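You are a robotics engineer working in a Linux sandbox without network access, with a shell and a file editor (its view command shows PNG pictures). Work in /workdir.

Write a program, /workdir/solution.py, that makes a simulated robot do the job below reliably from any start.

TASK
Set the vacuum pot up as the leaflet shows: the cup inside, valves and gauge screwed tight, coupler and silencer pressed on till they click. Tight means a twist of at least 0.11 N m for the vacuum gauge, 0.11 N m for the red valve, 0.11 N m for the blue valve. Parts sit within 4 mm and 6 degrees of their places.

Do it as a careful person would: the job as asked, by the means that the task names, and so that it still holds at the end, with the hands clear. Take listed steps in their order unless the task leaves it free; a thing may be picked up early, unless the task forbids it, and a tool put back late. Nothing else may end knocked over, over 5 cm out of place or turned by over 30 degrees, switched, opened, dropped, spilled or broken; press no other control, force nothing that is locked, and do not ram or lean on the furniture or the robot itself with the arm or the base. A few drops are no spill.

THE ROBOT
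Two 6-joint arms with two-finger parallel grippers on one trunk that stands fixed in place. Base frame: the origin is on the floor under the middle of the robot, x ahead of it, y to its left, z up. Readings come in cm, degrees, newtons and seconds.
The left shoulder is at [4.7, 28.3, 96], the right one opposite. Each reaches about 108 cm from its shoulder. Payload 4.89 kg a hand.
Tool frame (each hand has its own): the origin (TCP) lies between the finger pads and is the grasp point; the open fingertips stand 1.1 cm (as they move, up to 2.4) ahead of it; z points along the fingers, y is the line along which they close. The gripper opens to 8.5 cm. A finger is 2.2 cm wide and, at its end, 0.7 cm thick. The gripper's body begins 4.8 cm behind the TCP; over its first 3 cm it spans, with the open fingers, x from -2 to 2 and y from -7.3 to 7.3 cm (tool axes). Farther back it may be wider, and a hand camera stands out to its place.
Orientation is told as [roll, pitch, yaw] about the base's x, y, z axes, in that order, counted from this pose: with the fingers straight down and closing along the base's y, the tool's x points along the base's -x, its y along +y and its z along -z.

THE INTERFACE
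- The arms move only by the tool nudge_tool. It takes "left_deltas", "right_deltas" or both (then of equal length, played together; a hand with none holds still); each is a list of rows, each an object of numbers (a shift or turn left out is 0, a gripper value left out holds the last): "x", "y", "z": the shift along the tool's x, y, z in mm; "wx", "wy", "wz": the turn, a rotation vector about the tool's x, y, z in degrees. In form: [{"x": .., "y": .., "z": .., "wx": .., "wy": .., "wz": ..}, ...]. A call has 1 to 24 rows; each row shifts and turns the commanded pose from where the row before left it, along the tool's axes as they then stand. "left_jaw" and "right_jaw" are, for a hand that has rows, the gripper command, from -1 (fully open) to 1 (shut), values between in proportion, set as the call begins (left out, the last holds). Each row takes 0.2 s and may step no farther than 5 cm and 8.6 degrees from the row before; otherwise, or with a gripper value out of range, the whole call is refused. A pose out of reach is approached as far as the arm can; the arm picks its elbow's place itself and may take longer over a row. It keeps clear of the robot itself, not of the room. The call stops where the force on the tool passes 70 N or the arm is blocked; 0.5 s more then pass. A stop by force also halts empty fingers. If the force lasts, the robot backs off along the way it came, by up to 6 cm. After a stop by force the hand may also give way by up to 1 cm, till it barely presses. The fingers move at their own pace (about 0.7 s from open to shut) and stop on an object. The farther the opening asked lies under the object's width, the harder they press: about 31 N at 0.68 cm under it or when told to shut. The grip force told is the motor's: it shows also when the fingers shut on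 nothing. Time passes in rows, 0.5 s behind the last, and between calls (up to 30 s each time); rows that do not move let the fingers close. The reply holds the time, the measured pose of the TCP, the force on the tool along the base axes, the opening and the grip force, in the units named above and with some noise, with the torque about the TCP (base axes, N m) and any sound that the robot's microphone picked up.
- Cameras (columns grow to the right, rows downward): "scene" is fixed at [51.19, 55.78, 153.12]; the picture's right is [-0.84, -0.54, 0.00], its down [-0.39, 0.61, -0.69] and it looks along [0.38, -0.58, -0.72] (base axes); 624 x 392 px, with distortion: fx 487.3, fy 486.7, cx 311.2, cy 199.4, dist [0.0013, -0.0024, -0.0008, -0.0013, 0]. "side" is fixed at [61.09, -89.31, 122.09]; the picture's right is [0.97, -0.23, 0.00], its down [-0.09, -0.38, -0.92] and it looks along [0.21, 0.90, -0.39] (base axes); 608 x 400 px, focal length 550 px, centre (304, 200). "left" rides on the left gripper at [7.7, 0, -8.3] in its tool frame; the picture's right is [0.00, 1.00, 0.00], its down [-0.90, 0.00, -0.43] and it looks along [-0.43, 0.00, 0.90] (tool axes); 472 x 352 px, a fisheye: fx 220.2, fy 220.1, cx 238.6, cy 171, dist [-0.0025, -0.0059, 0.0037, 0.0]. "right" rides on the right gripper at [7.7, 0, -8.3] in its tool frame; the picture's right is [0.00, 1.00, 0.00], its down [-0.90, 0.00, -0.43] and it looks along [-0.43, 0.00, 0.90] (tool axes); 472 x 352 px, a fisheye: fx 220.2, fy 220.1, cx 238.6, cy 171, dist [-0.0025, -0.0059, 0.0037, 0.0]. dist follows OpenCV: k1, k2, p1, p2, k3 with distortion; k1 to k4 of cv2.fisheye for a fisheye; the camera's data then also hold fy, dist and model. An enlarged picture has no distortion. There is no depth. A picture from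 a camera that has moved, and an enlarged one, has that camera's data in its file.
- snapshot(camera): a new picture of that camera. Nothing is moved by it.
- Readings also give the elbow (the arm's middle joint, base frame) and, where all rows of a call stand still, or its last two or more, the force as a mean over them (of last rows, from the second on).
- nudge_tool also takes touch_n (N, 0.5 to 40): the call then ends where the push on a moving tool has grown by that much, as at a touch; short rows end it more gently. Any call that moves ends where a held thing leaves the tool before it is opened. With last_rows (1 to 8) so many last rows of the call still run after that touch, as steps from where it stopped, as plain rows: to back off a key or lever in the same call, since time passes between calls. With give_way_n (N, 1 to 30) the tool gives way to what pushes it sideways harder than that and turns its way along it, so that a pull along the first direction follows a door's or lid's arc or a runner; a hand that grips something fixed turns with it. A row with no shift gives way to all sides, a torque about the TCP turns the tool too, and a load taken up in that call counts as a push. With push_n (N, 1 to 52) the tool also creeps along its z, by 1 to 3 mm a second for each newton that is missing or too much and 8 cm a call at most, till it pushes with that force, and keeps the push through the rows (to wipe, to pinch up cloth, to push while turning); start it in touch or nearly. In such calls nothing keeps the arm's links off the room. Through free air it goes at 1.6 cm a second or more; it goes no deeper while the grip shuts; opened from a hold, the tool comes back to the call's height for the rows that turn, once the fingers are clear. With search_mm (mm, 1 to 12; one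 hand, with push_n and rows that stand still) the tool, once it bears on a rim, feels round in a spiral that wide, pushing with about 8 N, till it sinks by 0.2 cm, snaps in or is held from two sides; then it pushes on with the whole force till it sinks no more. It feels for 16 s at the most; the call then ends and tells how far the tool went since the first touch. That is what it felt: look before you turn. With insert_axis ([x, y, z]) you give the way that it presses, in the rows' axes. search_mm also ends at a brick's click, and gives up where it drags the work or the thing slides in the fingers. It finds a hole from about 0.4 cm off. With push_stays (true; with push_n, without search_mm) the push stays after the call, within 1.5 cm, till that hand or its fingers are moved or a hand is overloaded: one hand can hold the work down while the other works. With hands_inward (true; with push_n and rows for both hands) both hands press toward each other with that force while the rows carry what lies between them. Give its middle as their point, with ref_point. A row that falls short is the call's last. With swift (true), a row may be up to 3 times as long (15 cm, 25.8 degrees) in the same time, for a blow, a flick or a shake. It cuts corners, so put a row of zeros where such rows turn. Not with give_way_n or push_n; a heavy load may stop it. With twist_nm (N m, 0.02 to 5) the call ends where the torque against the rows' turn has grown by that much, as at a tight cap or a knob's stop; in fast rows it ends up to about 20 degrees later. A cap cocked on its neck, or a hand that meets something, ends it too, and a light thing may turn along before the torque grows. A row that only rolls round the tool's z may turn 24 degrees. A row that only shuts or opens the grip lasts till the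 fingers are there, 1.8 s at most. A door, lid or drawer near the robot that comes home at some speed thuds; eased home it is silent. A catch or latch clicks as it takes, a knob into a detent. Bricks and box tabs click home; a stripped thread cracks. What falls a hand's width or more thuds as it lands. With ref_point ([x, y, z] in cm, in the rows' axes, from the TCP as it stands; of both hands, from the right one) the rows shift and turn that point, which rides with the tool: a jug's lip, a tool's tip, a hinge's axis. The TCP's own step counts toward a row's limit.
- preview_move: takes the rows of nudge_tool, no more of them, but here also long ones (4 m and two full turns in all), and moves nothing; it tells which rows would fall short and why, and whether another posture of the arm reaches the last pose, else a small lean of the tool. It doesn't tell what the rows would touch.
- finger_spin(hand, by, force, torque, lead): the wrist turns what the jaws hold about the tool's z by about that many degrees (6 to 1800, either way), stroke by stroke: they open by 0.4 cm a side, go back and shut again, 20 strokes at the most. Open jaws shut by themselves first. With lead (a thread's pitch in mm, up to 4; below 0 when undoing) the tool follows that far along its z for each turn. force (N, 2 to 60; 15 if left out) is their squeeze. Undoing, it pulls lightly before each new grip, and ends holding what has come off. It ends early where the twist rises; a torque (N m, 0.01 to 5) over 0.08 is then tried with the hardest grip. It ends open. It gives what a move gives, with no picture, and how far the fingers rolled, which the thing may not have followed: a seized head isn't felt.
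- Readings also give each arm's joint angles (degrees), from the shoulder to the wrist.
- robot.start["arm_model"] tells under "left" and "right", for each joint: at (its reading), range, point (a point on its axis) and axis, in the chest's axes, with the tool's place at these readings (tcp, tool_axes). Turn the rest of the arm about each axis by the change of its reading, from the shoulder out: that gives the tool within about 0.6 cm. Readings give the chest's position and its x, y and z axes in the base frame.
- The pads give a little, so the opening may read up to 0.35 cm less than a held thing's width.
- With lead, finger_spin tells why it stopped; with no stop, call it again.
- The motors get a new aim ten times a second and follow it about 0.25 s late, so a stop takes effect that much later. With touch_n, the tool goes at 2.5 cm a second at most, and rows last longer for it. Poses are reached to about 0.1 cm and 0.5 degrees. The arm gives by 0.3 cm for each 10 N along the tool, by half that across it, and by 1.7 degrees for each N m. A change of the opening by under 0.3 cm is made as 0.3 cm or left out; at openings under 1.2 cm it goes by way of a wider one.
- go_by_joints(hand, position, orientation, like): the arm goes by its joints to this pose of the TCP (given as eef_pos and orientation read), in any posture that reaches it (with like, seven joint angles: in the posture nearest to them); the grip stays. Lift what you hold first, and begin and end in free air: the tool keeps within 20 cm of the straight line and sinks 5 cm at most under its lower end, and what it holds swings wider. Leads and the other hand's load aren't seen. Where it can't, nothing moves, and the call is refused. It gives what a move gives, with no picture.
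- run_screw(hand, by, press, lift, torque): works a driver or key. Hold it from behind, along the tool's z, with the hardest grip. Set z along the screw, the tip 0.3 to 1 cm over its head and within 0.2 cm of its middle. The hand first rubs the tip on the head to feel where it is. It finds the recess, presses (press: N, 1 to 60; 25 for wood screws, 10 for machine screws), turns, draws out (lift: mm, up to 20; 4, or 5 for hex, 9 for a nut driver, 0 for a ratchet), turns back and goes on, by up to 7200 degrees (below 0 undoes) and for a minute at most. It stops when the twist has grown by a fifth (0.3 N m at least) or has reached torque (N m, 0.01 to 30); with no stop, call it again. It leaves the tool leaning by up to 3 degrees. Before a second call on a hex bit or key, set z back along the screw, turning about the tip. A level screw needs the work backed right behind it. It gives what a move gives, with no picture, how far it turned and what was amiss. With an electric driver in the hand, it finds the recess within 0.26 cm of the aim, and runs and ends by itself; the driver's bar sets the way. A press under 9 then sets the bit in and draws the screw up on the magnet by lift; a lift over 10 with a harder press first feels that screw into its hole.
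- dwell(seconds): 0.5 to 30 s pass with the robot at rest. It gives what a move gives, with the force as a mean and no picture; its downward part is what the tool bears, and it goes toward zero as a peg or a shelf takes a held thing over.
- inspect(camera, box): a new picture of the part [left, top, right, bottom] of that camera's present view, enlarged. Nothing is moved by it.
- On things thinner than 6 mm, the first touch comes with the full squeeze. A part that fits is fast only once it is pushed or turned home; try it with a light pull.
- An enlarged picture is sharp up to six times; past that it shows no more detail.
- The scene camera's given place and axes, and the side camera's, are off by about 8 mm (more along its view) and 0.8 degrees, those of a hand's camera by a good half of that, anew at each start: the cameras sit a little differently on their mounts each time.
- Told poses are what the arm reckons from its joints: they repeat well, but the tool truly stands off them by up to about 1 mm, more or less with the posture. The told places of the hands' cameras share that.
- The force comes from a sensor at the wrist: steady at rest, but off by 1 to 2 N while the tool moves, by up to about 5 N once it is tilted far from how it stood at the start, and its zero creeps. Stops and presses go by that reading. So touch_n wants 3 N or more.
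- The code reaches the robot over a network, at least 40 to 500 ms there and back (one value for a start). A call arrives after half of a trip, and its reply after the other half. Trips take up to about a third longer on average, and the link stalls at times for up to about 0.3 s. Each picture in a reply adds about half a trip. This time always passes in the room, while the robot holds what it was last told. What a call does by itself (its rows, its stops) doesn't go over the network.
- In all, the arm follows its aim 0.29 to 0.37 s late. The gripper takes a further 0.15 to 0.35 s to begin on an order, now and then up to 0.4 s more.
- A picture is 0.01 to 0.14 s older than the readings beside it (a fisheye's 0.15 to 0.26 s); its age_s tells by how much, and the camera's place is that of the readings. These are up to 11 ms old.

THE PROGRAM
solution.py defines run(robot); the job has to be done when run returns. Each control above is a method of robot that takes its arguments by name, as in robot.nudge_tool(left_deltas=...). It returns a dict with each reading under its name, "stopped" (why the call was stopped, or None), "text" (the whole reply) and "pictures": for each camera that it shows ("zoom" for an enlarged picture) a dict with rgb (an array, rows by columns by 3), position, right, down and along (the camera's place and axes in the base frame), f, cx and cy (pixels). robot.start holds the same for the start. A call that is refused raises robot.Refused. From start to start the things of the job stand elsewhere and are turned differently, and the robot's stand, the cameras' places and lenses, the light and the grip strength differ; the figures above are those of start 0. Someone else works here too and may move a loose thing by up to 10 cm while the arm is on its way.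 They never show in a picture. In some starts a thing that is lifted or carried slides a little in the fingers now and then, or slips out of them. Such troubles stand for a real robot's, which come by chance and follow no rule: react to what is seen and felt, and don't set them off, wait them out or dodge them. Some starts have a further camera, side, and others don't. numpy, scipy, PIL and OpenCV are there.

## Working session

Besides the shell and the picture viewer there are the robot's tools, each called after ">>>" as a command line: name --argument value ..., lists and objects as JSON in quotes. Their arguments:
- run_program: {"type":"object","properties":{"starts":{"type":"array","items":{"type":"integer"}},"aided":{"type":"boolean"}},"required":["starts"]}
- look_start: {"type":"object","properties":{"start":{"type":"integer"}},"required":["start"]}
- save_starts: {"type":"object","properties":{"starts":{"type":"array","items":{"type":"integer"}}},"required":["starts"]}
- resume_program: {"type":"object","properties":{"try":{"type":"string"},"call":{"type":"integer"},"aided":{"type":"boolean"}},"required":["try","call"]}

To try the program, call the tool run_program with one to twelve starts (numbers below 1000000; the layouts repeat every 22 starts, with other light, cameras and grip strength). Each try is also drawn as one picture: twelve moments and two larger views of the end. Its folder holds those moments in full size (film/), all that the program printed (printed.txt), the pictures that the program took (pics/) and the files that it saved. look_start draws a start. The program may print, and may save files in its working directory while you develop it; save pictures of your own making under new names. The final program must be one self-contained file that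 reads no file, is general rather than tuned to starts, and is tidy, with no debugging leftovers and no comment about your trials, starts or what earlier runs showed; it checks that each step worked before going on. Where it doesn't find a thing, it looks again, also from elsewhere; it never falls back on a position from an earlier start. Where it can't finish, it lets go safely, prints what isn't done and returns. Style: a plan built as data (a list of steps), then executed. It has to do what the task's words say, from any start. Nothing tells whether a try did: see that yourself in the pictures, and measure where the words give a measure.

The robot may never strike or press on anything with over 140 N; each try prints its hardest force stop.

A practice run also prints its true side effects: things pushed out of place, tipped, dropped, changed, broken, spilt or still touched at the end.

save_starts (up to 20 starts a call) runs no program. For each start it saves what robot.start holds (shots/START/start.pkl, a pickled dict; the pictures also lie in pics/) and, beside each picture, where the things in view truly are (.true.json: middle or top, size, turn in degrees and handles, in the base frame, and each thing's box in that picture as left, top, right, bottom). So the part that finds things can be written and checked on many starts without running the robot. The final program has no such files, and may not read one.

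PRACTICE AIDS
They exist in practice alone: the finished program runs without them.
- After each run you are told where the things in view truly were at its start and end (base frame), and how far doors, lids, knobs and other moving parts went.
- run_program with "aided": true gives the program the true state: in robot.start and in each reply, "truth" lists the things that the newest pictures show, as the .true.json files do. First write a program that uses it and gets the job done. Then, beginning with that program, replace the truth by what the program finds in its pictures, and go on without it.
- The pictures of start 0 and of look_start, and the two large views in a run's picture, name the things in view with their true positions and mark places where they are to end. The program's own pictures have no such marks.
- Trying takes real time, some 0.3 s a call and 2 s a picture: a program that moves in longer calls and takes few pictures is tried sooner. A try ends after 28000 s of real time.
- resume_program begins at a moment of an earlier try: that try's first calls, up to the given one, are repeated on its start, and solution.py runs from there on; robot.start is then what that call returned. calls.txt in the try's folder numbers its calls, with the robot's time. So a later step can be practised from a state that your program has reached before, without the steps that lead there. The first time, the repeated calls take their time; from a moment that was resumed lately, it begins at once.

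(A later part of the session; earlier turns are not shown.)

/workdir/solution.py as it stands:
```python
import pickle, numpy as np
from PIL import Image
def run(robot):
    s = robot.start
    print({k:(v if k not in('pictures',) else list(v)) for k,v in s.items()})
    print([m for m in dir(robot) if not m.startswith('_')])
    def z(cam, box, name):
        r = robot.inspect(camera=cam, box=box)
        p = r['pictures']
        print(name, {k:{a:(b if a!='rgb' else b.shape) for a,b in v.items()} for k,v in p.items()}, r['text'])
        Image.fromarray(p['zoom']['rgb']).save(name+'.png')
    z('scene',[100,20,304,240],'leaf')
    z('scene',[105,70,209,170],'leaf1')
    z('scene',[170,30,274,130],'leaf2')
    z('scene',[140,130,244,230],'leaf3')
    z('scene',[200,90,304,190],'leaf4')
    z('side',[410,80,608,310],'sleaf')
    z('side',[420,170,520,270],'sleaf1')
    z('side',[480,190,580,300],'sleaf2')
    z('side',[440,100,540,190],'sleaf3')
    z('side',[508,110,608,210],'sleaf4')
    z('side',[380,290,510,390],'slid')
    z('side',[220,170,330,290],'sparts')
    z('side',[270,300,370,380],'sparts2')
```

View /tmp/scene0.png

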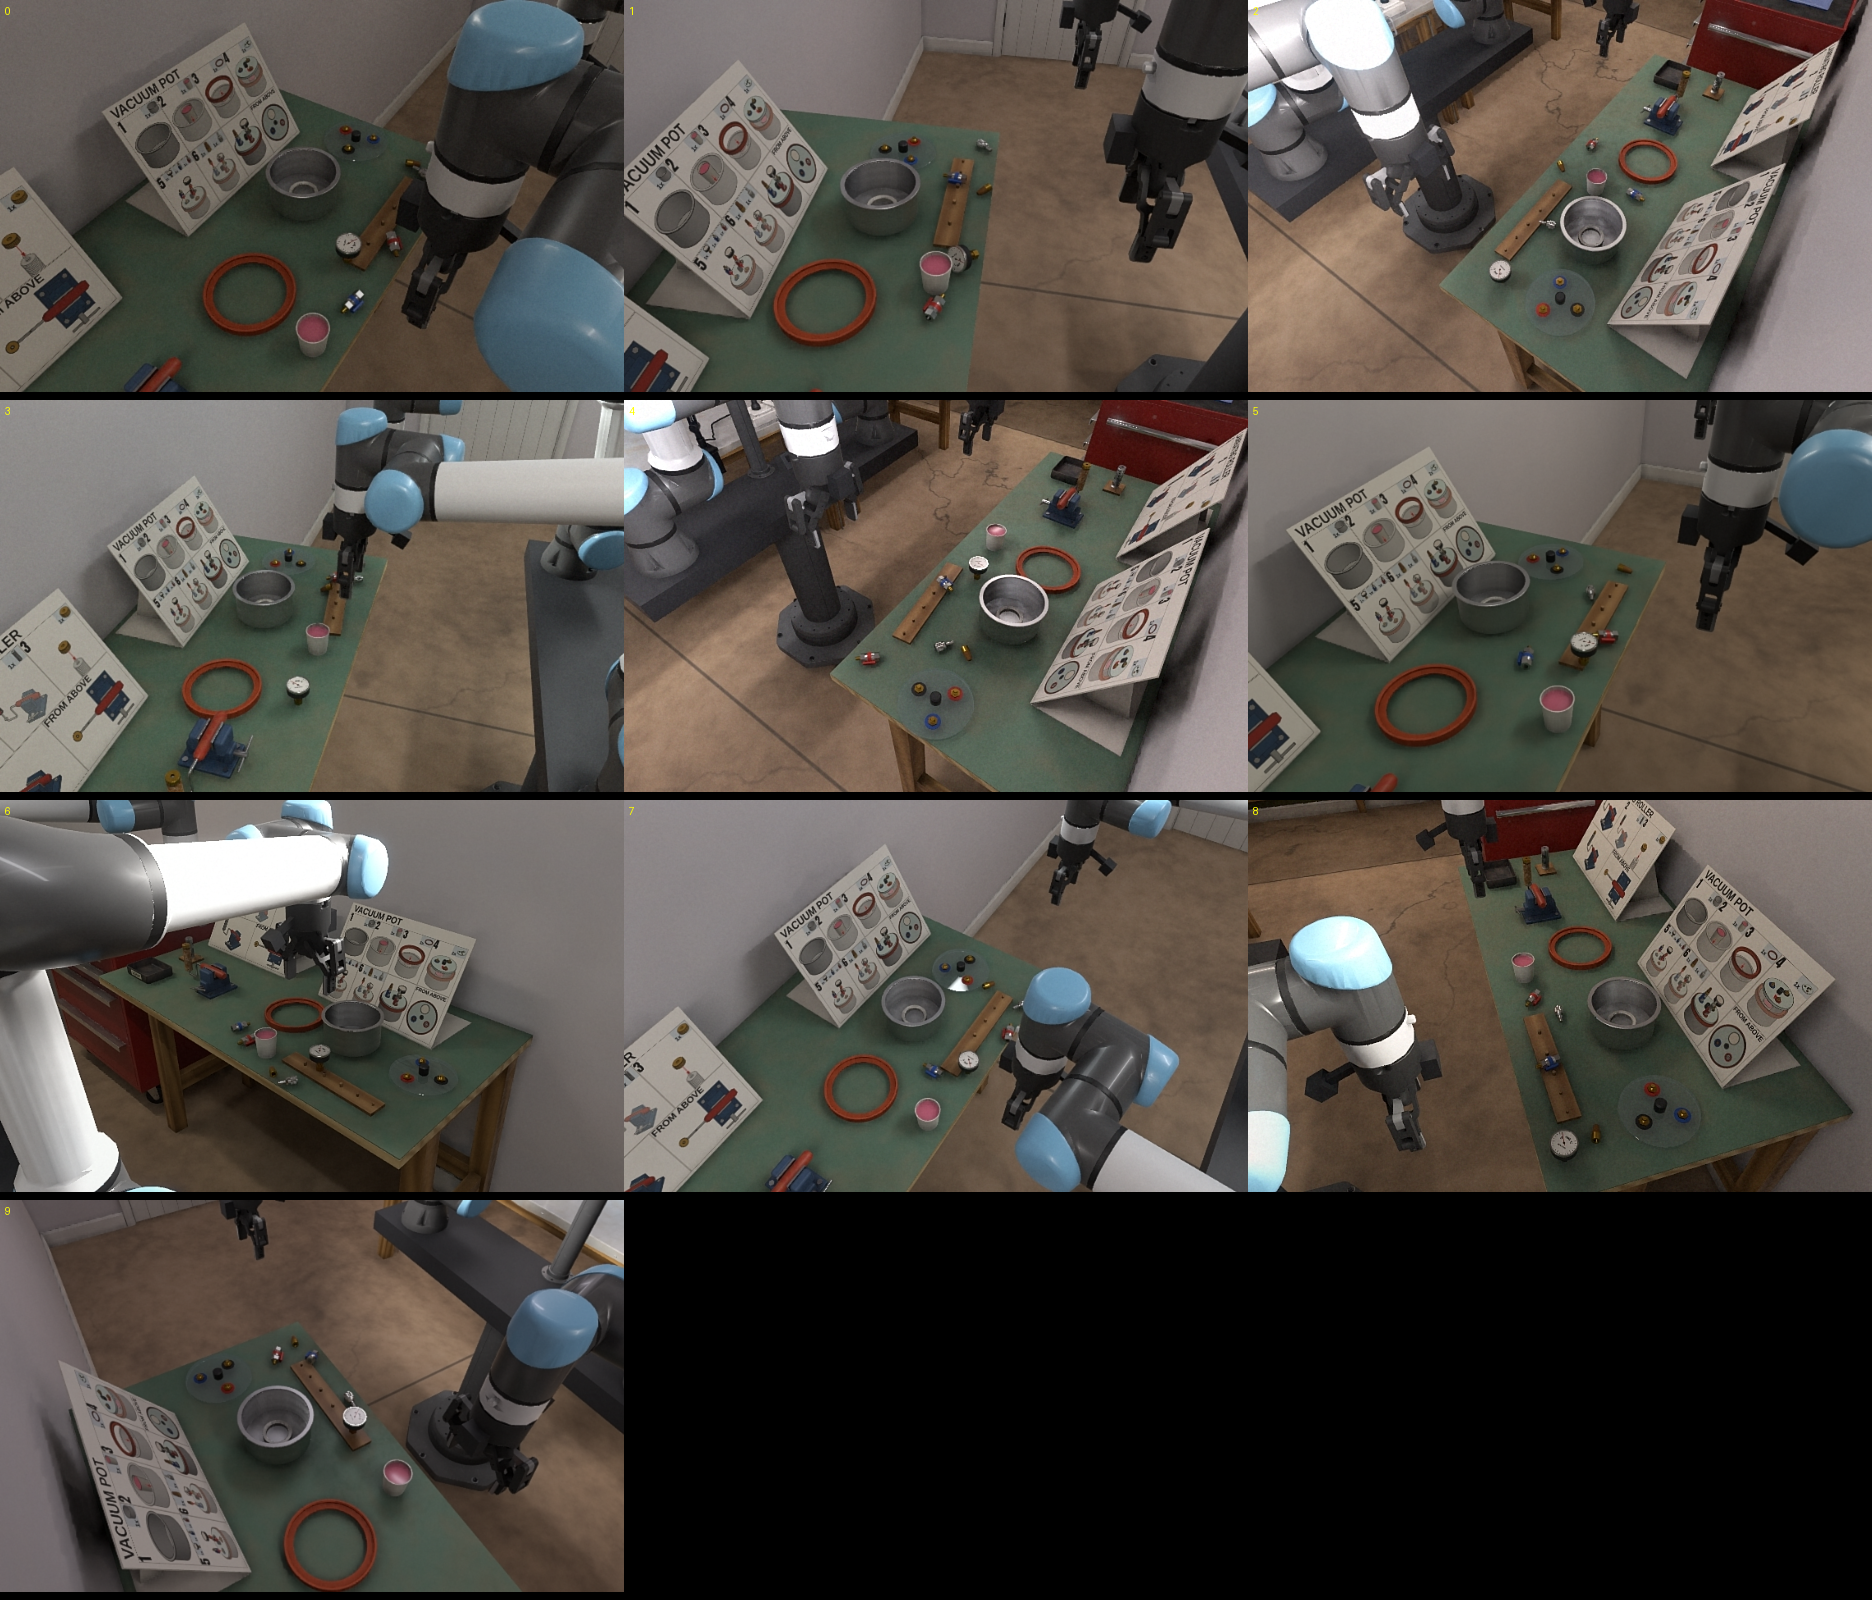

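View /tmp/side0.png

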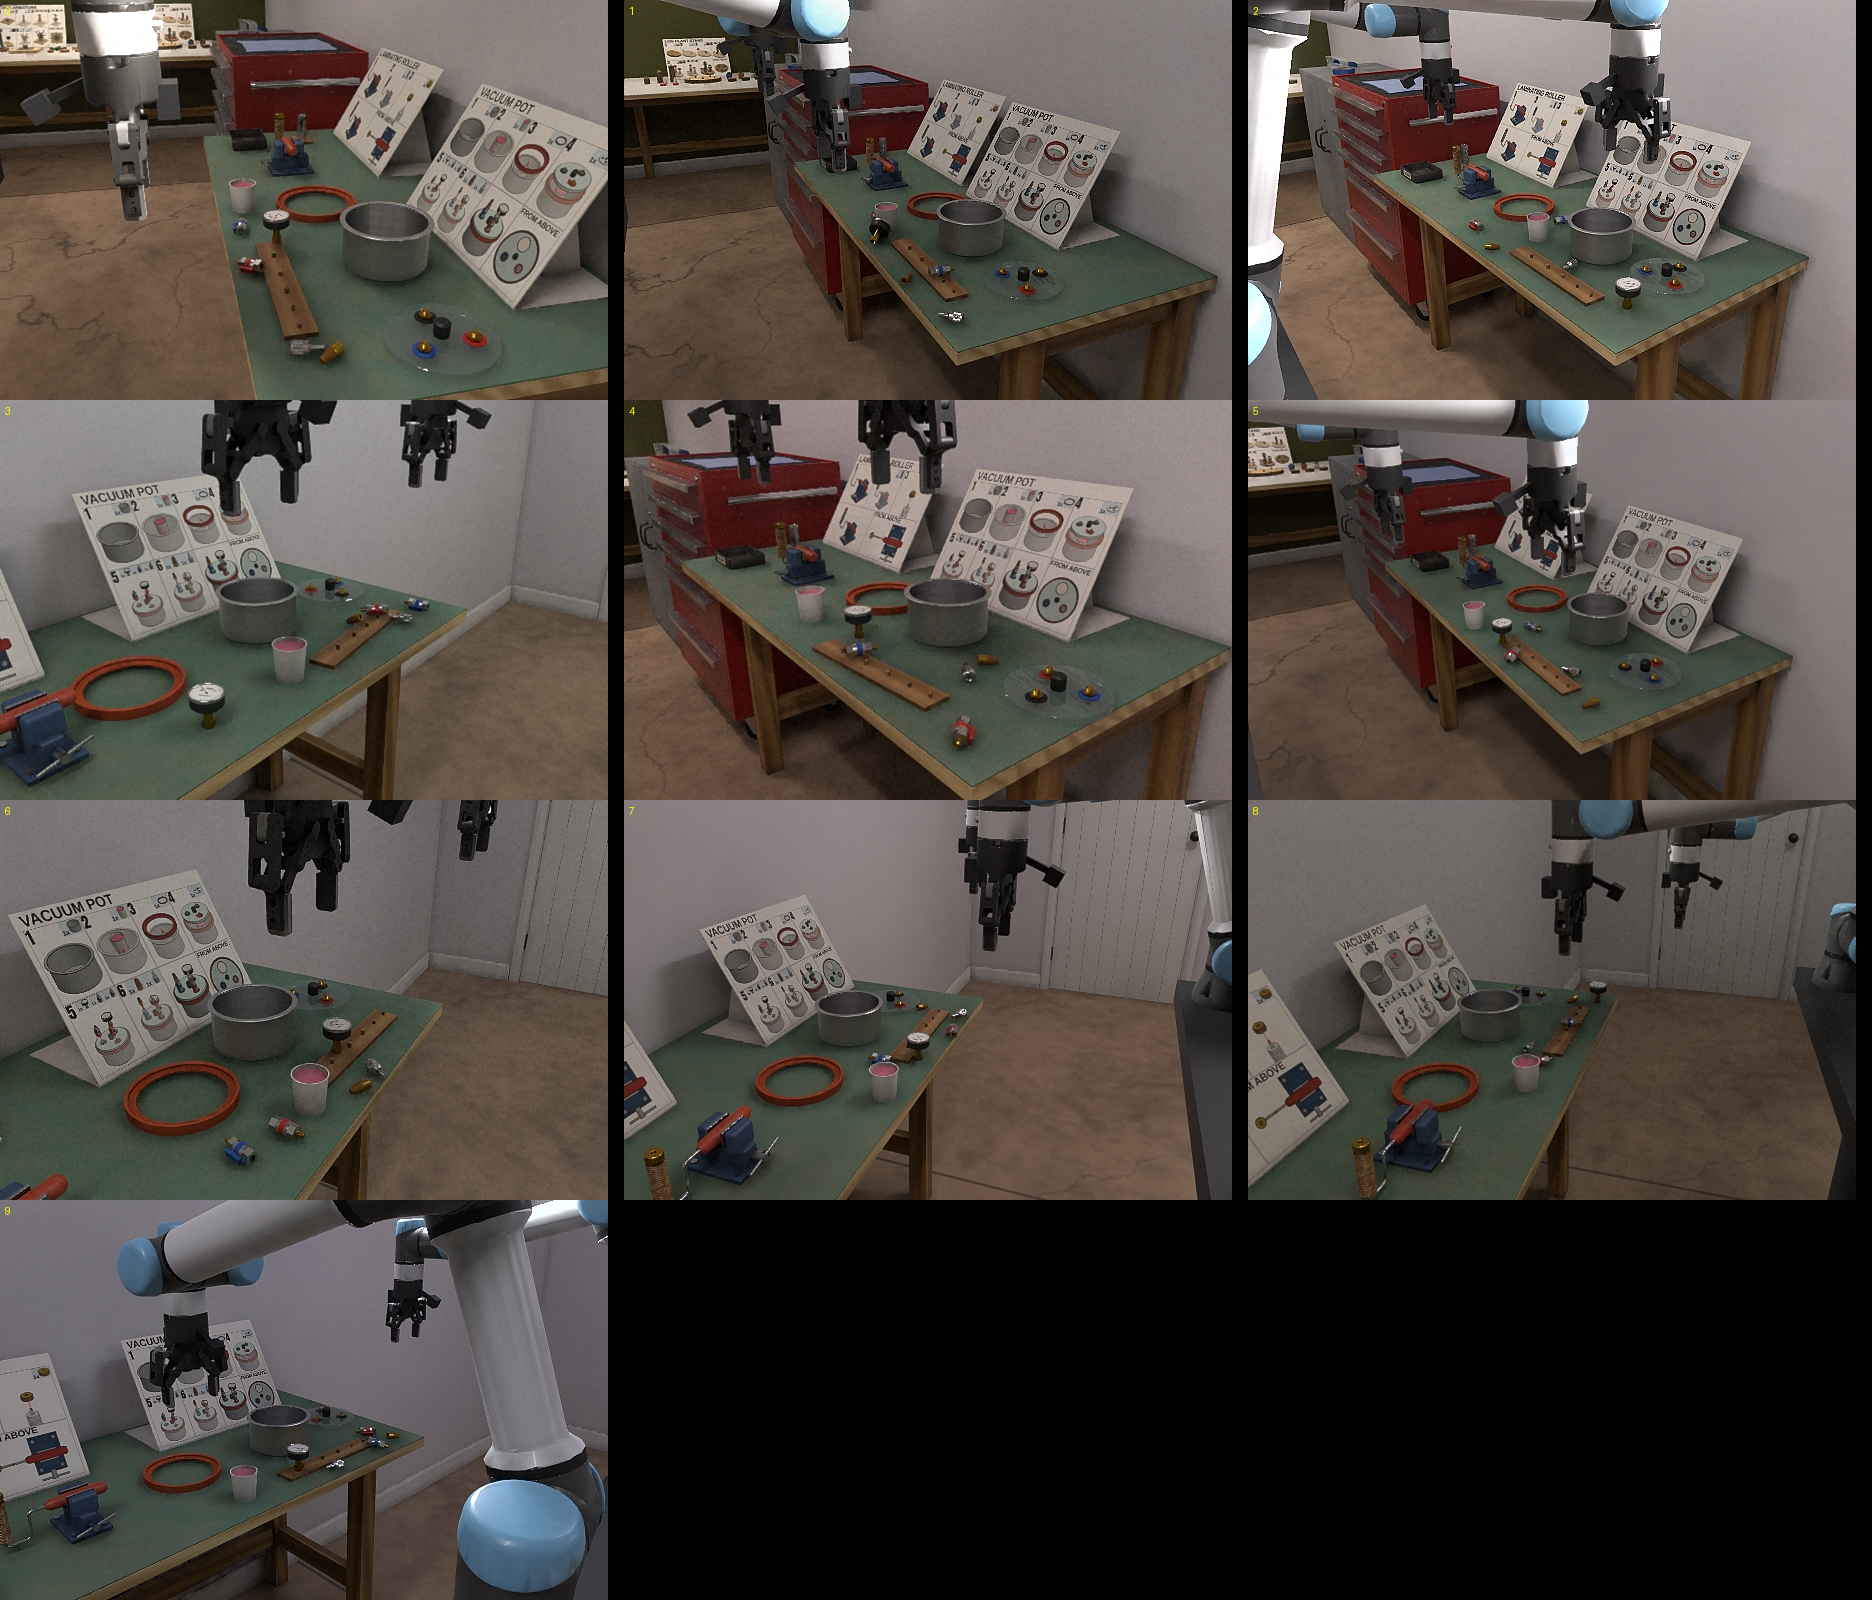

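```bash
mkdir -p /workdir/dev; cd /workdir; cat > dev/lib0.py <<'E'
import pickle, time, json, math
import numpy as np, cv2
from scipy.spatial.transform import Rotation as Rot
R0 = np.diag([-1., 1., -1.])
def rpy2R(o): return Rot.from_euler('xyz', o, degrees=True).as_matrix() @ R0
def R2rpy(R): return Rot.from_matrix(R @ R0).as_euler('xyz', degrees=True)
def unit(v):
    v = np.asarray(v, float); return v / np.linalg.norm(v)
def toolR(yaw=0., tilt=0., roll=0.):
    """yaw about z; tilt>0: fingers point toward heading"""
    return Rot.from_euler('z', yaw, degrees=True).as_matrix() @ Rot.from_euler('y', -tilt, degrees=True).as_matrix() @ R0 @ Rot.from_euler('z', roll, degrees=True).as_matrix()
class Bot:
    def __init__(s, robot):
        s.r = robot; s.last = robot.start; s.n = 0; s.truth = {}; s.up(robot.start); s.k = 0
    def up(s, rep):
        if 'left_eef_pos' in rep: s.last = rep
        for t in rep.get('truth', []) or []: s.truth[t['name']] = t
        return rep
    def call(s, name, **kw):
        s.n += 1
        return s.up(getattr(s.r, name)(**kw))
    def pose(s, h):
        return np.array(s.last[h + '_eef_pos'], float), rpy2R(s.last[h + '_orientation'])
    def rows(s, p0, Ra, p1, Rb, step=4.0, ang=7.5):
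        rv = Rot.from_matrix(Ra.T @ Rb).as_rotvec()
        n = max(1, int(np.ceil(max(np.linalg.norm(p1 - p0) / step, np.degrees(np.linalg.norm(rv)) / ang))))
        out = []; R = Ra
        for i in range(n):
            d = R.T @ (p1 - p0) / n * 10; w = np.degrees(rv / n)
            out.append(dict(x=d[0], y=d[1], z=d[2], wx=w[0], wy=w[1], wz=w[2]))
            R = R @ Rot.from_rotvec(rv / n).as_matrix()
        return [{k: float(v) for k, v in r.items()} for r in out]
    def move(s, h, p=None, R=None, step=4.0, ang=7.5, width=None, **kw):
        p0, Ra = s.pose(h)
        p = p0 if p is None else np.array(p, float); R = Ra if R is None else R
        rows = s.rows(p0, Ra, p, R, step, ang)
        if width is not None: kw[h + '_jaw'] = float(np.clip(1 - width / 4.25, -1, 1))
        for i in range(0, len(rows), 24):
            rep = s.call('nudge_tool', **{h + '_deltas': rows[i:i + 24]}, **kw)
            if rep['stopped']: break
        return rep
    def jaw(s, h, width, n=1):
        return s.call('nudge_tool', **{h + '_deltas': [{}] * n, h + '_jaw': float(np.clip(1 - width / 4.25, -1, 1))})
    def show(s, h, tag=''):
        l = s.last
        print(f'[{s.n}] {tag}', l['clock'], l[h + '_eef_pos'], l[h + '_orientation'], 'F', l[h + '_wrist_force'], 'M', l[h + '_moment'], 'w', l[h + '_width'], l[h + '_gripper_force'], 'stop', l['stopped'], '|', ' / '.join(x for x in l['text'].split('\n') if not x.startswith(('left_', 'right_', 'chest', 'clock'))))
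    def save(s, name, pic, h=None):
        d = dict(pic); d['state'] = {k: v for k, v in s.last.items() if k not in ('pictures', 'text')}; d['truth'] = dict(s.truth); d['hand'] = h
        pickle.dump(d, open(name + '.pkl', 'wb'))
        cv2.imwrite(name + '.png', pic['rgb'][:, :, ::-1])
    def zoom(s, h, P, half, name):
        p, R = s.pose(h)
        c = R.T @ (np.array(P, float) - p) - np.array([7.7, 0, -8.3])
        v = np.array([c @ [0, 1, 0], c @ [-.9025, 0, -.4307], c @ [-.4307, 0, .9025]])
        r = np.hypot(v[0], v[1]) + 1e-9; th = math.atan2(r, v[2])
        u0, v0 = 238.6 + 220 * th * v[0] / r, 171 + 220 * th * v[1] / r
        k = 220 * half / np.linalg.norm(v)
        box = [u0 - k * 1.34, v0 - k, u0 + k * 1.34, v0 + k]
        box = [int(np.clip(b, 0, m)) for b, m in zip(box, (472, 352, 472, 352))]
        rep = s.call('inspect', camera=h, box=box)
        s.save(name, rep['pictures']['zoom'], h)
        return rep
    def view(s, h, P, yaw, elev, dist):
        """camera optical axis through P"""
        R = toolR(yaw, 90 - elev - 25.5)
        a = R @ np.array([-.4307, 0, .9025])
        cam = np.array(P, float) - a * dist
        return cam - R @ np.array([7.7, 0, -8.3]), R
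E
cat > dev/b.sh <<'E'
#!/bin/bash
cd /workdir; cat dev/lib0.py "$@" > solution.py
E
chmod +x dev/b.sh
cat > dev/e1.py <<'E'
def run(robot):
    b = Bot(robot); T = b.truth
    t0=time.time()
    rep = b.move('right', [70, -25, 100], toolR(0, 0)); b.show('right')
    print(time.time()-t0, list(rep), list(rep['pictures'])); print(rep['text'])
    for tgt in ([94.4,-8.1,90],[90,-8.1,90],[88,-8.1,90]):
        p0,Ra=b.pose('right')
        print(robot.preview_move(right_deltas=b.rows(p0,Ra,np.array(tgt),toolR(0,0)))['text'])
    t0=time.time()
    rep = b.call('snapshot', camera='right'); print(time.time()-t0,list(rep), rep['text'], {k:v for k,v in rep['pictures']['right'].items() if k!='rgb'})
    for name,h in (('hose coupler','right'),('silencer','right'),('red valve','right'),('pot lid','right')):
        c = T[name]['centre']
        for i,(yaw,el) in enumerate([(0,85),(20,50)]):
            p,R = b.view(h,c,yaw,el,20 if name!='pot lid' else 26)
            b.move(h,p,R); b.show(h,name)
            t0=time.time()
            rep=b.zoom(h,c,3.2 if name!='pot lid' else 9,name.split()[-1][:4]+name[0]+str(i)); print(time.time()-t0, list(rep), rep['text'])
        p,R=b.pose(h); b.move(h,p+[0,0,8])
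    b.move('right',[60,-35,100],toolR())
    for name,h in (('blue valve','left'),('vacuum gauge','left'),('silicone cup','left'),('gasket','left'),('vacuum pot','left')):
        c = T[name]['centre']; big=name in('gasket','vacuum pot')
        for i,(yaw,el) in enumerate([(-10,85 if not big else 70),(-20,45)]):
            p,R = b.view(h,c,yaw,el,22 if not big else 30)
            b.move(h,p,R); b.show(h,name)
            rep=b.zoom(h,c,4 if not big else 10,name.split()[-1][:4]+name[0]+str(i))
        p,R=b.pose(h); b.move(h,p+[0,0,8])
E
dev/b.sh dev/e1.py
```

```text
(no output)
```

>>> run_program --starts '[0]' --aided true

```text
start 0: the program ran to its end; ended at 63 s after 51 calls; force stops 0; side effects: none; picture: runs/003_start0/film.png
truly, at the start (base frame, cm): vacuum pot middle [94.4, -8.1, 78.2], turned 49.0 degrees; silicone cup middle [72.9, 21.2, 77.0], turned 102.0 degrees; gasket middle [88.6, 19.0, 74.9], turned -84.0 degrees; pot lid middle [94.1, -31.5, 75.8], turned 5.0 degrees; red valve middle [70.5, -6.1, 75.2], turned -161.0 degrees; blue valve middle [71.0, 10.8, 75.0], turned 170.0 degrees; vacuum gauge middle [76.9, 2.4, 77.6], turned -69.0 degrees; hose coupler middle [75.3, -29.8, 75.0], turned -14.0 degrees; silencer middle [78.1, -31.6, 74.8], turned -57.0 degrees; fittings board middle [75.3, -12.0, 74.9], turned -90.0 degrees
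truly, at the end (base frame, cm): vacuum pot middle [94.4, -8.1, 78.2], turned 49.0 degrees; silicone cup middle [72.9, 21.2, 77.0], turned 102.0 degrees; gasket middle [88.6, 19.0, 74.9], turned -84.0 degrees; pot lid middle [94.1, -31.5, 75.8], turned 5.0 degrees; red valve middle [70.5, -6.1, 75.2], turned -161.0 degrees; blue valve middle [71.0, 10.8, 75.0], turned 170.0 degrees; vacuum gauge middle [76.9, 2.4, 77.6], turned -69.0 degrees; hose coupler middle [75.3, -29.8, 75.0], turned -14.0 degrees; silencer middle [78.1, -31.6, 74.8], turned -57.0 degrees; fittings board middle [75.3, -12.0, 74.9], turned -90.0 degrees; vacuum pot leaflet middle [117.9, -6.0, 87.3], turned -90.0 degrees
[0.2, -14.4, 20.0] F [0.0, 0.2, 0.5] M [-0.04, 0.02, 0.01] w 8.5 0.1 stop None | right joints allow a turn about the tool's z of: [200.0, -150.0]
1.4461588859558105 ['stopped', 'text', '2.05 times; it has an f, cx and cy of its own', 'truth', 'pictures'] 2.05 times; it has an f, cx and cy of its own
[24] blue valve 34.2 [73.28, 10.34, 86.49] [0.1, 20.4, -9.8] F [-1.0, 0.1, 0.2] M [-0.03, -0.1, 0.01] w 8.5 0.0 stop None | left joints allow a turn about the tool's z of: [180.0, -170.0]
[26] blue valve 36.7 [65.87, 12.75, 85.3] [-0.3, -19.6, -20.1] F [0.8, -0.2, -0.1] M [0.07, 0.12, 0.01] w 8.5 0.1 stop None | left joints allow a turn about the tool's z of: [160.0, -180.0]
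[29] vacuum gauge 40.7 [78.53, 2.58, 89.24] [-0.2, 18.3, -10.8] F [-0.7, 0.3, 0.1] M [-0.04, -0.08, -0.01] w 8.5 0.0 stop None | left hand out of reach, approached as far as the arm can: row 6 (row 6: joint 3 at its end (1 is at the shoulder); short by 0.9 cm and 2.0 degrees) / left joints allow a turn about the tool's z of: [180.0, -160.0]
[31] vacuum gauge 43.3 [71.67, 4.27, 87.91] [0.1, -19.4, -19.9] F [1.1, 0.3, -0.7] M [-0.02, 0.11, -0.02] w 8.5 0.0 stop None | left joints allow a turn about the tool's z of: [170.0, -170.0]
[34] silicone cup 47.0 [75.21, 20.81, 88.55] [-0.2, 20.2, -10.0] F [-0.5, 0.0, -0.8] M [-0.02, -0.02, -0.03] w 8.5 0.0 stop None | left joints allow a turn about the tool's z of: [170.0, -170.0]
[36] silicone cup 49.4 [67.69, 23.11, 87.34] [0.4, -19.1, -20.0] F [1.3, 0.1, -0.7] M [0.0, 0.14, -0.03] w 8.5 0.1 stop None | left joints allow a turn about the tool's z of: [160.0, -190.0]
[39] gasket 53.1 [85.22, 19.55, 94.09] [-0.3, 5.4, -10.2] F [-0.6, 0.0, 0.1] M [0.01, -0.07, 0.0] w 8.5 0.0 stop None | left joints allow a turn about the tool's z of: [170.0, -170.0]
[41] gasket 55.3 [78.09, 22.84, 90.8] [0.2, -19.7, -20.2] F [1.3, -0.1, -1.0] M [0.03, 0.15, -0.02] w 8.5 0.0 stop None | left joints allow a turn about the tool's z of: [150.0, -190.0]
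[44] vacuum pot 59.5 [86.68, 2.51, 97.86] [-0.7, -3.0, -13.3] F [0.5, 0.0, -0.2] M [0.02, 0.09, -0.02] w 8.5 0.1 stop None | left hand out of reach, approached as far as the arm can: row 7 (row 7: joint 3 at its end (1 is at the shoulder); short by 3.6 cm and 3.0 degrees) / left joints allow a turn about the tool's z of: [170.0, -170.0]
[46] vacuum pot 61.6 [83.86, -4.28, 94.13] [0.3, -19.4, -20.1] F [0.9, 0.2, -0.4] M [-0.02, 0.12, -0.01] w 8.5 0.1 stop None | left joints allow a turn about the tool's z of: [170.0, -170.0]
```

```bash
cd /workdir; head -c 4500 runs/003_start0/printed.txt; ls runs/003_start0/; cat > dev/sheet.py <<'E'
import sys, cv2, numpy as np
def sheet(files, out, cols=3, gain=1.0, scale=1.0, label=True):
    ims=[cv2.imread(f) for f in files]
    ims=[cv2.resize(i,None,fx=scale,fy=scale,interpolation=cv2.INTER_AREA if scale<1 else cv2.INTER_CUBIC) for i in ims]
    h=max(i.shape[0] for i in ims); w=max(i.shape[1] for i in ims)
    rows=(len(ims)+cols-1)//cols
    S=np.zeros((rows*h,cols*w,3),np.uint8)
    for k,i in enumerate(ims):
        i=np.clip(i*gain,0,255).astype(np.uint8)
        if label: cv2.putText(i,files[k].split('/')[-1][:-4],(4,14),0,0.45,(0,255,255),1)
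        S[(k//cols)*h:(k//cols)*h+i.shape[0],(k%cols)*w:(k%cols)*w+i.shape[1]]=i
    cv2.imwrite(out,S)
if __name__=='__main__':
    sheet(sys.argv[5:],sys.argv[1],int(sys.argv[2]),float(sys.argv[3]),float(sys.argv[4]))
E
python3 dev/sheet.py /tmp/a.png 3 1.3 1 runs/003_start0/{couph0,couph1,siles0,siles1,valvr0,valvr1,valvb0,valvb1,gaugv1}.png;  python3 dev/sheet.py /tmp/b.png 3 1.3 1 runs/003_start0/{lidp0,lidp1,gaugv0,cups0,cups1,gaskg0,gaskg1,potv0,potv1}.png
```

```text
[1]  1.6 [69.99, -24.95, 99.96] [-0.1, 0.1, -0.1] F [-1.1, 0.2, -0.1] M [-0.03, -0.18, 0.0] w 8.5 0.1 stop None | right joints allow a turn about the tool's z of: [170.0, -170.0]
1.2552261352539062 ['stopped', 'text', 'clock', 'left_eef_pos', 'left_orientation', 'left_wrist_force', 'left_moment', 'left_width', 'left_gripper_force', 'left_joint angles', 'left_elbow', 'right_eef_pos', 'right_orientation', 'right_wrist_force', 'right_moment', 'right_width', 'right_gripper_force', 'right_joint angles', 'right_elbow', "right joints allow a turn about the tool's z of", 'chest position', 'chest axes', 'truth', 'pictures'] []
clock: 1.6
left_eef_pos: [55.5, 23.77, 109.98]
left_orientation: [0.0, 0.0, 0.0]
left_wrist_force: [0.1, -0.2, 0.0]
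left_moment: [0.04, 0.01, 0.01]
left_width: 8.5
left_gripper_force: 0.0
left_joint angles: [5.5, 2.8, 0.0, 93.5, 96.2, 90.0, 5.5]
left_elbow: [8.0, 41.1, 138.51]
right_eef_pos: [69.99, -24.95, 99.96]
right_orientation: [-0.1, 0.1, -0.1]
right_wrist_force: [-1.1, 0.2, -0.1]
right_moment: [-0.03, -0.18, 0.0]
right_width: 8.5
right_gripper_force: 0.1
right_joint angles: [3.3, 23.9, 0.0, 81.9, 105.7, 90.1, 3.3]
right_elbow: [23.11, -40.29, 134.9]
right joints allow a turn about the tool's z of: [170.0, -170.0]
chest position: [-0.0, 0.01, 96.01]
chest axes: [[1.0, 0.0001, 0.0], [-0.0001, 1.0, -0.0001], [0.0, 0.0001, 1.0]]
right hand would fall short: row 7, 8 (row 7: joint 3 at its end (1 is at the shoulder); short by 0.7 cm and 0.0 degrees; no clear posture reaches the last pose from here; it does with the tool turned by [21.0, -21.0, 0.0] degrees about the base axes)
every row is in reach
every row is in reach
1.2645056247711182 ['stopped', 'text', 'taken', 'truth', 'pictures'] taken {'position': array([ 62.33, -24.98, 108.37]), 'right': array([0.0019, 1.    , 0.001 ]), 'down': array([ 0.9023, -0.0021,  0.4312]), 'along': array([ 0.4312,  0.    , -0.9023]), 'f': 220.2, 'cx': 238.6, 'cy': 171.0, 'fy': 220.1, 'dist': array([-0.0025, -0.0059,  0.0037,  0.    ]), 'model': 'fisheye', 'age_s': 0.184}
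[3] hose coupler 4.6 [77.92, -29.74, 84.5] [0.2, 20.3, 0.0] F [0.9, -0.3, -1.3] M [0.03, 0.17, 0.0] w 8.5 0.1 stop None | right joints allow a turn about the tool's z of: [170.0, -170.0]
1.103327751159668 ['stopped', 'text', '4.90 times; it has an f, cx and cy of its own', 'truth', 'pictures'] 4.90 times; it has an f, cx and cy of its own
[5] hose coupler 7.0 [72.22, -31.02, 84.26] [0.0, -14.4, 20.2] F [0.1, -0.3, 0.4] M [0.05, 0.02, 0.03] w 8.5 0.1 stop None | right joints allow a turn about the tool's z of: [190.0, -150.0]
1.4705700874328613 ['stopped', 'text', '4.90 times; it has an f, cx and cy of its own', 'truth', 'pictures'] 4.90 times; it has an f, cx and cy of its own
[8] silencer 10.9 [80.65, -31.58, 84.22] [0.0, 20.4, 0.0] F [0.8, 0.0, -0.9] M [-0.01, 0.14, 0.02] w 8.5 0.1 stop None | right joints allow a turn about the tool's z of: [170.0, -170.0]
1.040018081665039 ['stopped', 'text', '4.90 times; it has an f, cx and cy of its own', 'truth', 'pictures'] 4.90 times; it has an f, cx and cy of its own
[10] silencer 13.5 [74.96, -32.75, 84.11] [0.0, -14.4, 19.9] F [0.0, 0.5, 0.9] M [-0.07, 0.01, 0.0] w 8.5 0.0 stop None | right joints allow a turn about the tool's z of: [200.0, -150.0]
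1.4664640426635742 ['stopped', 'text', '4.90 times; it has an f, cx and cy of its own', 'truth', 'pictures'] 4.90 times; it has an f, cx and cy of its own
[13] red valve 17.5 [73.01, -6.05, 84.68] [-0.3, 20.1, 0.0] F [0.1, 0.1, -1.7] M [-0.01, 0.07, -0.01] w 8.5 0.2 stop None | right joints allow a turn about the tool's z of: [160.0, -190.0]
1.0608384609222412 ['stopped', 'text', '4.90 times; it has an f, cx and cy of its own', 'truth', 'pictures'] 4.90 times; it has an f, cx and cy of its own
[15] red valve 19.9 [67.42, -7.27, 84.41] [0.1, -14.4, 20.0] F [-0.2, -0.1, 0.9] M [0.02, 0.01, 0.03] w 8.5 0.0 stop None | right joints allow a turn about the tool's z of: [170.0, -170.0]
1.5787663459777832 ['stopped', 'text', '4.84 times; it has an f, cx and cy of its own', 'truth', 'pictures'] 4.84 times; it has an f, cx and cy of its own
[18] pot lid 24.1 [89.19, -25.68, 91.42] [1.3, 11.8, 5.1] F [0.3, 0.0, -0.8] M [-0.03, 0.05, 0.02] w 8.5 0.1 stop None | right hand out of reach, approached as far as the arm can: row 8 (row 8: joint 3 at its end (1 is at the shoulder); short by 1.6 cm and 2.0 degrees) / right joints allow a turn about the tool's z of: [170.0, -170.0]
1.0493228435516357 ['stopped', 'text', '1.97 times;calls.txt
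couph0.pkl
couph0.png
couph1.pkl
couph1.png
cups0.pkl
cups0.png
cups1.pkl
cups1.png
film
film.png
gaskg0.pkl
gaskg0.png
gaskg1.pkl
gaskg1.png
gaugv0.pkl
gaugv0.png
gaugv1.pkl
gaugv1.png
lidp0.pkl
lidp0.png
lidp1.pkl
lidp1.png
pics
potv0.pkl
potv0.png
potv1.pkl
potv1.png
printed.txt
siles0.pkl
siles0.png
siles1.pkl
siles1.png
solution.py
valvb0.pkl
valvb0.png
valvb1.pkl
valvb1.png
valvr0.pkl
valvr0.png
valvr1.pkl
valvr1.png
```

View /tmp/a.png

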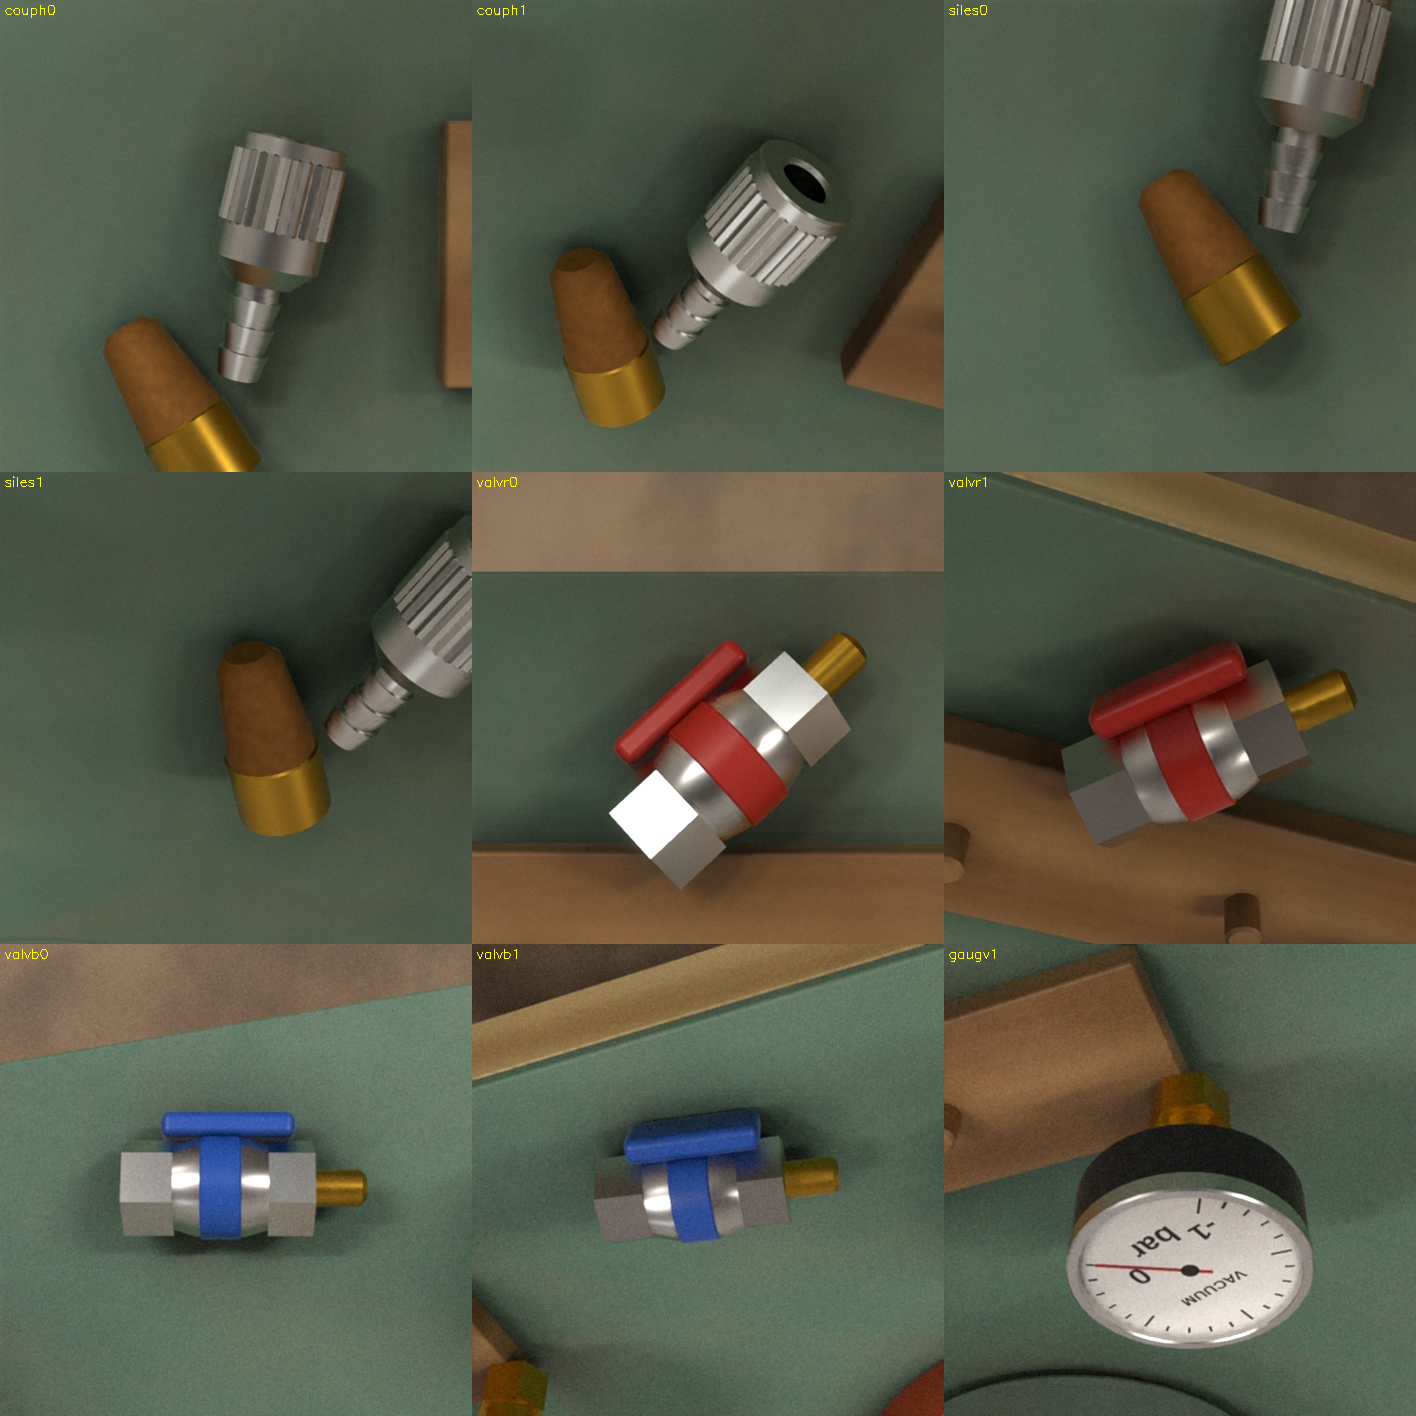

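View /tmp/b.png

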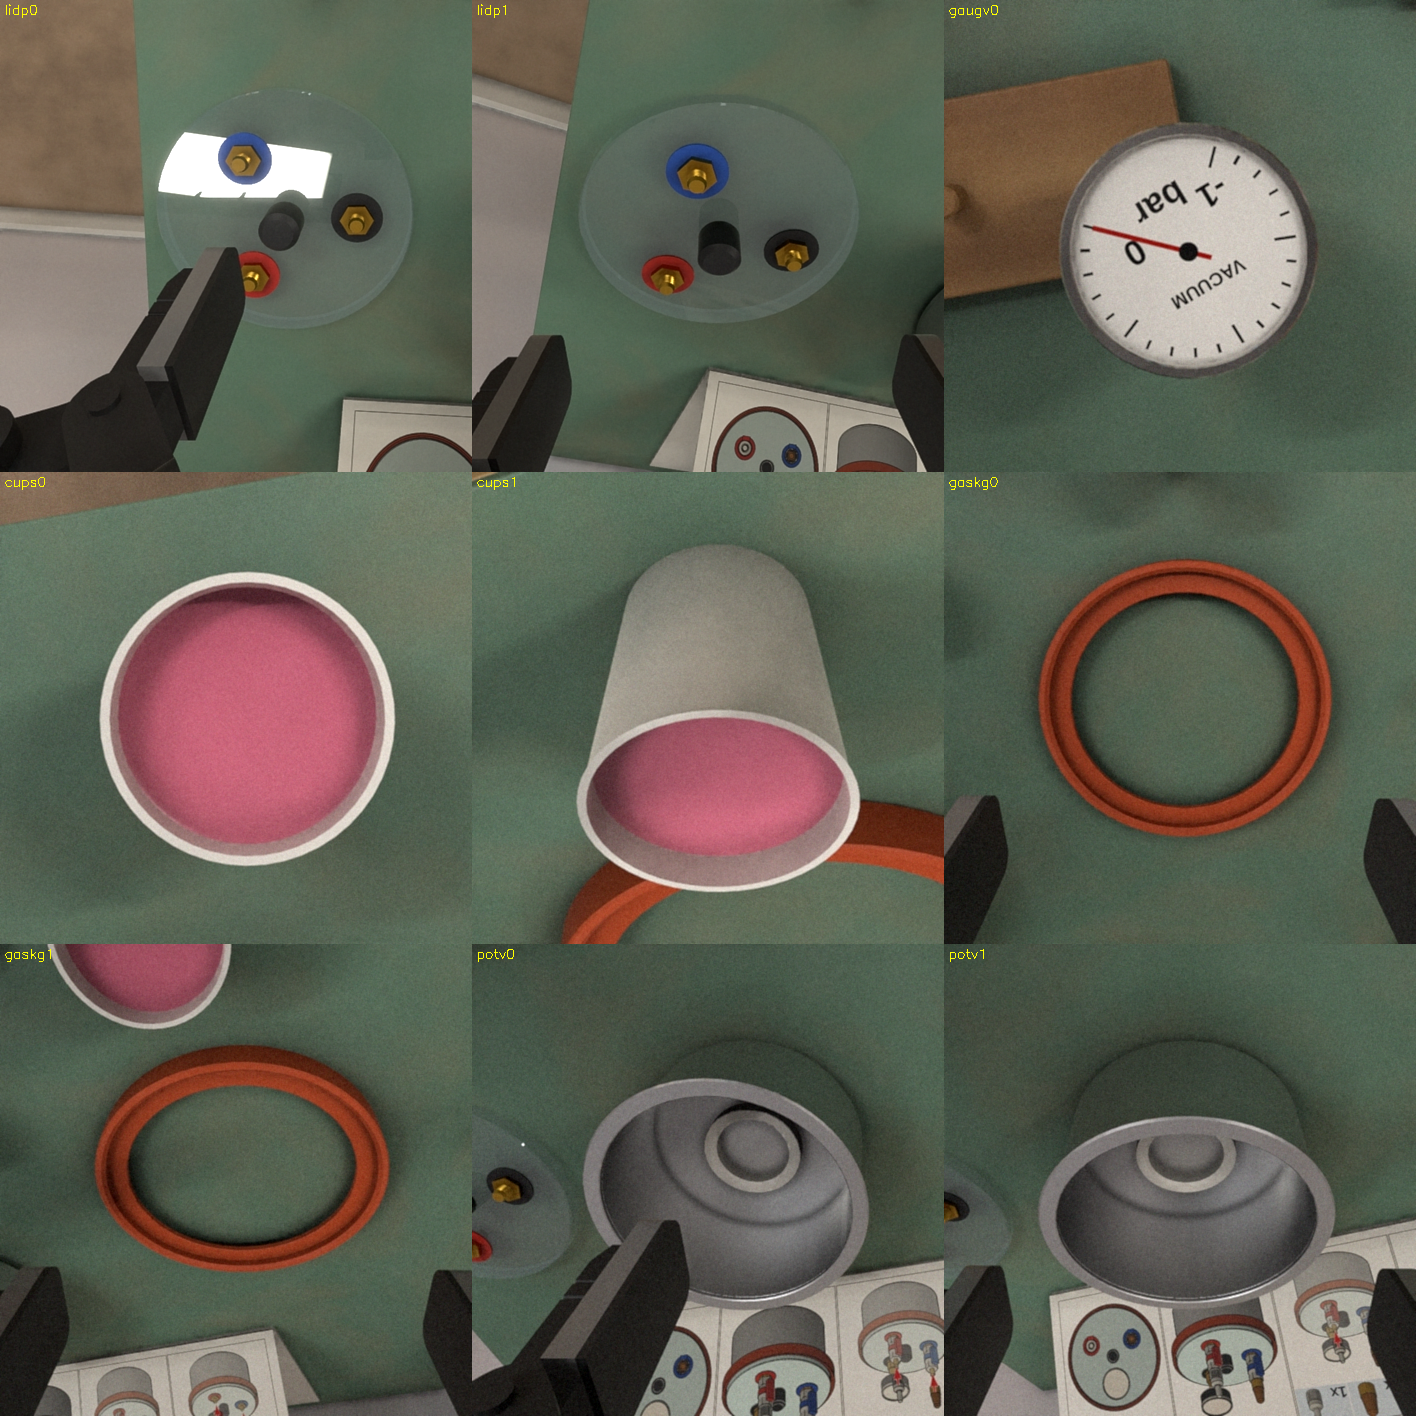

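```bash
cd /workdir; python3 - <<'E'
import re
s=open('dev/lib0.py').read()
s=s.replace("rows = s.rows(p0, Ra, p, R, step, ang)\n","rows = s.rows(p0, Ra, p, R, step, ang) + [{}] * still\n").replace("width=None, **kw):","width=None, still=0, **kw):")
open('dev/lib0.py','w').write(s)
E
cat > dev/e2.py <<'E'
def run(robot):
    b = Bot(robot); T = b.truth
    b.move('right',[60,-40,100],toolR())
    h='left'
    b.move(h,[72,32,92],toolR(0,0),still=3); b.show(h)
    for w in (8.5,5,2,0):
        b.jaw(h,w,5); b.show(h)
        p,R=b.pose(h)
        for sgn in ((-1,1) if w>3 else (0,)):
            b.zoom(h,p+R@[0,sgn*(w/2+.4),0],2.6,f'fin_{w}_{sgn}')
    b.jaw(h,8.5,3)
    c=np.array(T['silicone cup']['centre'])+[0,0,3]
    for i,(yaw,el) in enumerate([(0,64.5),(60,64.5),(120,64.5),(60,40),(0,30),(-60,40),(-60,64.5),(-130,64.5),(-40,88)]):
        p,R=b.view(h,c,yaw,el,22); b.move(h,p,R,still=3); b.show(h,'cup')
        b.zoom(h,c-[0,0,1],4.5,f'cal{i}')
    for name,views,half,dist in (('blue valve',[(0,88),(-50,35),(40,35)],3.3,19),('vacuum gauge',[(-30,25),(-70,30)],3.6,24),('gasket',[(0,25),(0,50)],9,26)):
        c=np.array(T[name]['centre'])
        for i,(yaw,el) in enumerate(views):
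            p,R=b.view(h,c,yaw,el,dist)
            p0,_=b.pose(h); b.move(h,[p0[0],p0[1],max(p0[2],90)]); b.move(h,[p[0],p[1],max(p[2],90)],R); b.move(h,p,R,still=3); b.show(h,name)
            b.zoom(h,c,half,name.split()[0]+str(i))
            if name=='gasket':
                b.zoom(h,c+[8,0,0],2.5,'gfar'+str(i)); b.zoom(h,c+[-8,0,0],2.5,'gnear'+str(i)); b.zoom(h,c+[0,8,0],2.5,'gside'+str(i))
    p0,_=b.pose(h); b.move(h,[p0[0],p0[1],98])
    # look at the right gripper
    b.move('right',[68,-12,100],toolR(0,0))
    c=np.array([68,-12,111.])
    p,R=b.view(h,c,-90,0,45); b.move(h,p,R,still=3); b.show(h,'grip')
    b.zoom(h,c,17,'grip0')
    b.move('right',None,toolR(90,0),still=3); b.zoom(h,c,17,'grip1')
    b.jaw('right',2.5,5); b.zoom(h,c,17,'grip2')
    b.move(h,[60,40,100],toolR())
    # drag the pot
    h='right'
    c=np.array(T['vacuum pot']['centre'])
    R=toolR(0,0,90)
    b.move(h,[c[0]-7.5,c[1],92],R,width=4); b.move(h,[c[0]-7.5,c[1],82.5]); b.show(h,'at rim')
    b.jaw(h,0); b.show(h,'grip')
    for k in range(3):
        p,_=b.pose(h); b.move(h,p+[-2.2,0,0],step=.6); b.show(h,'drag')
    b.jaw(h,4); p,_=b.pose(h); b.move(h,p+[0,0,12]); b.show(h,'up')
E
dev/b.sh dev/e2.py
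```

```text
(no output)
```

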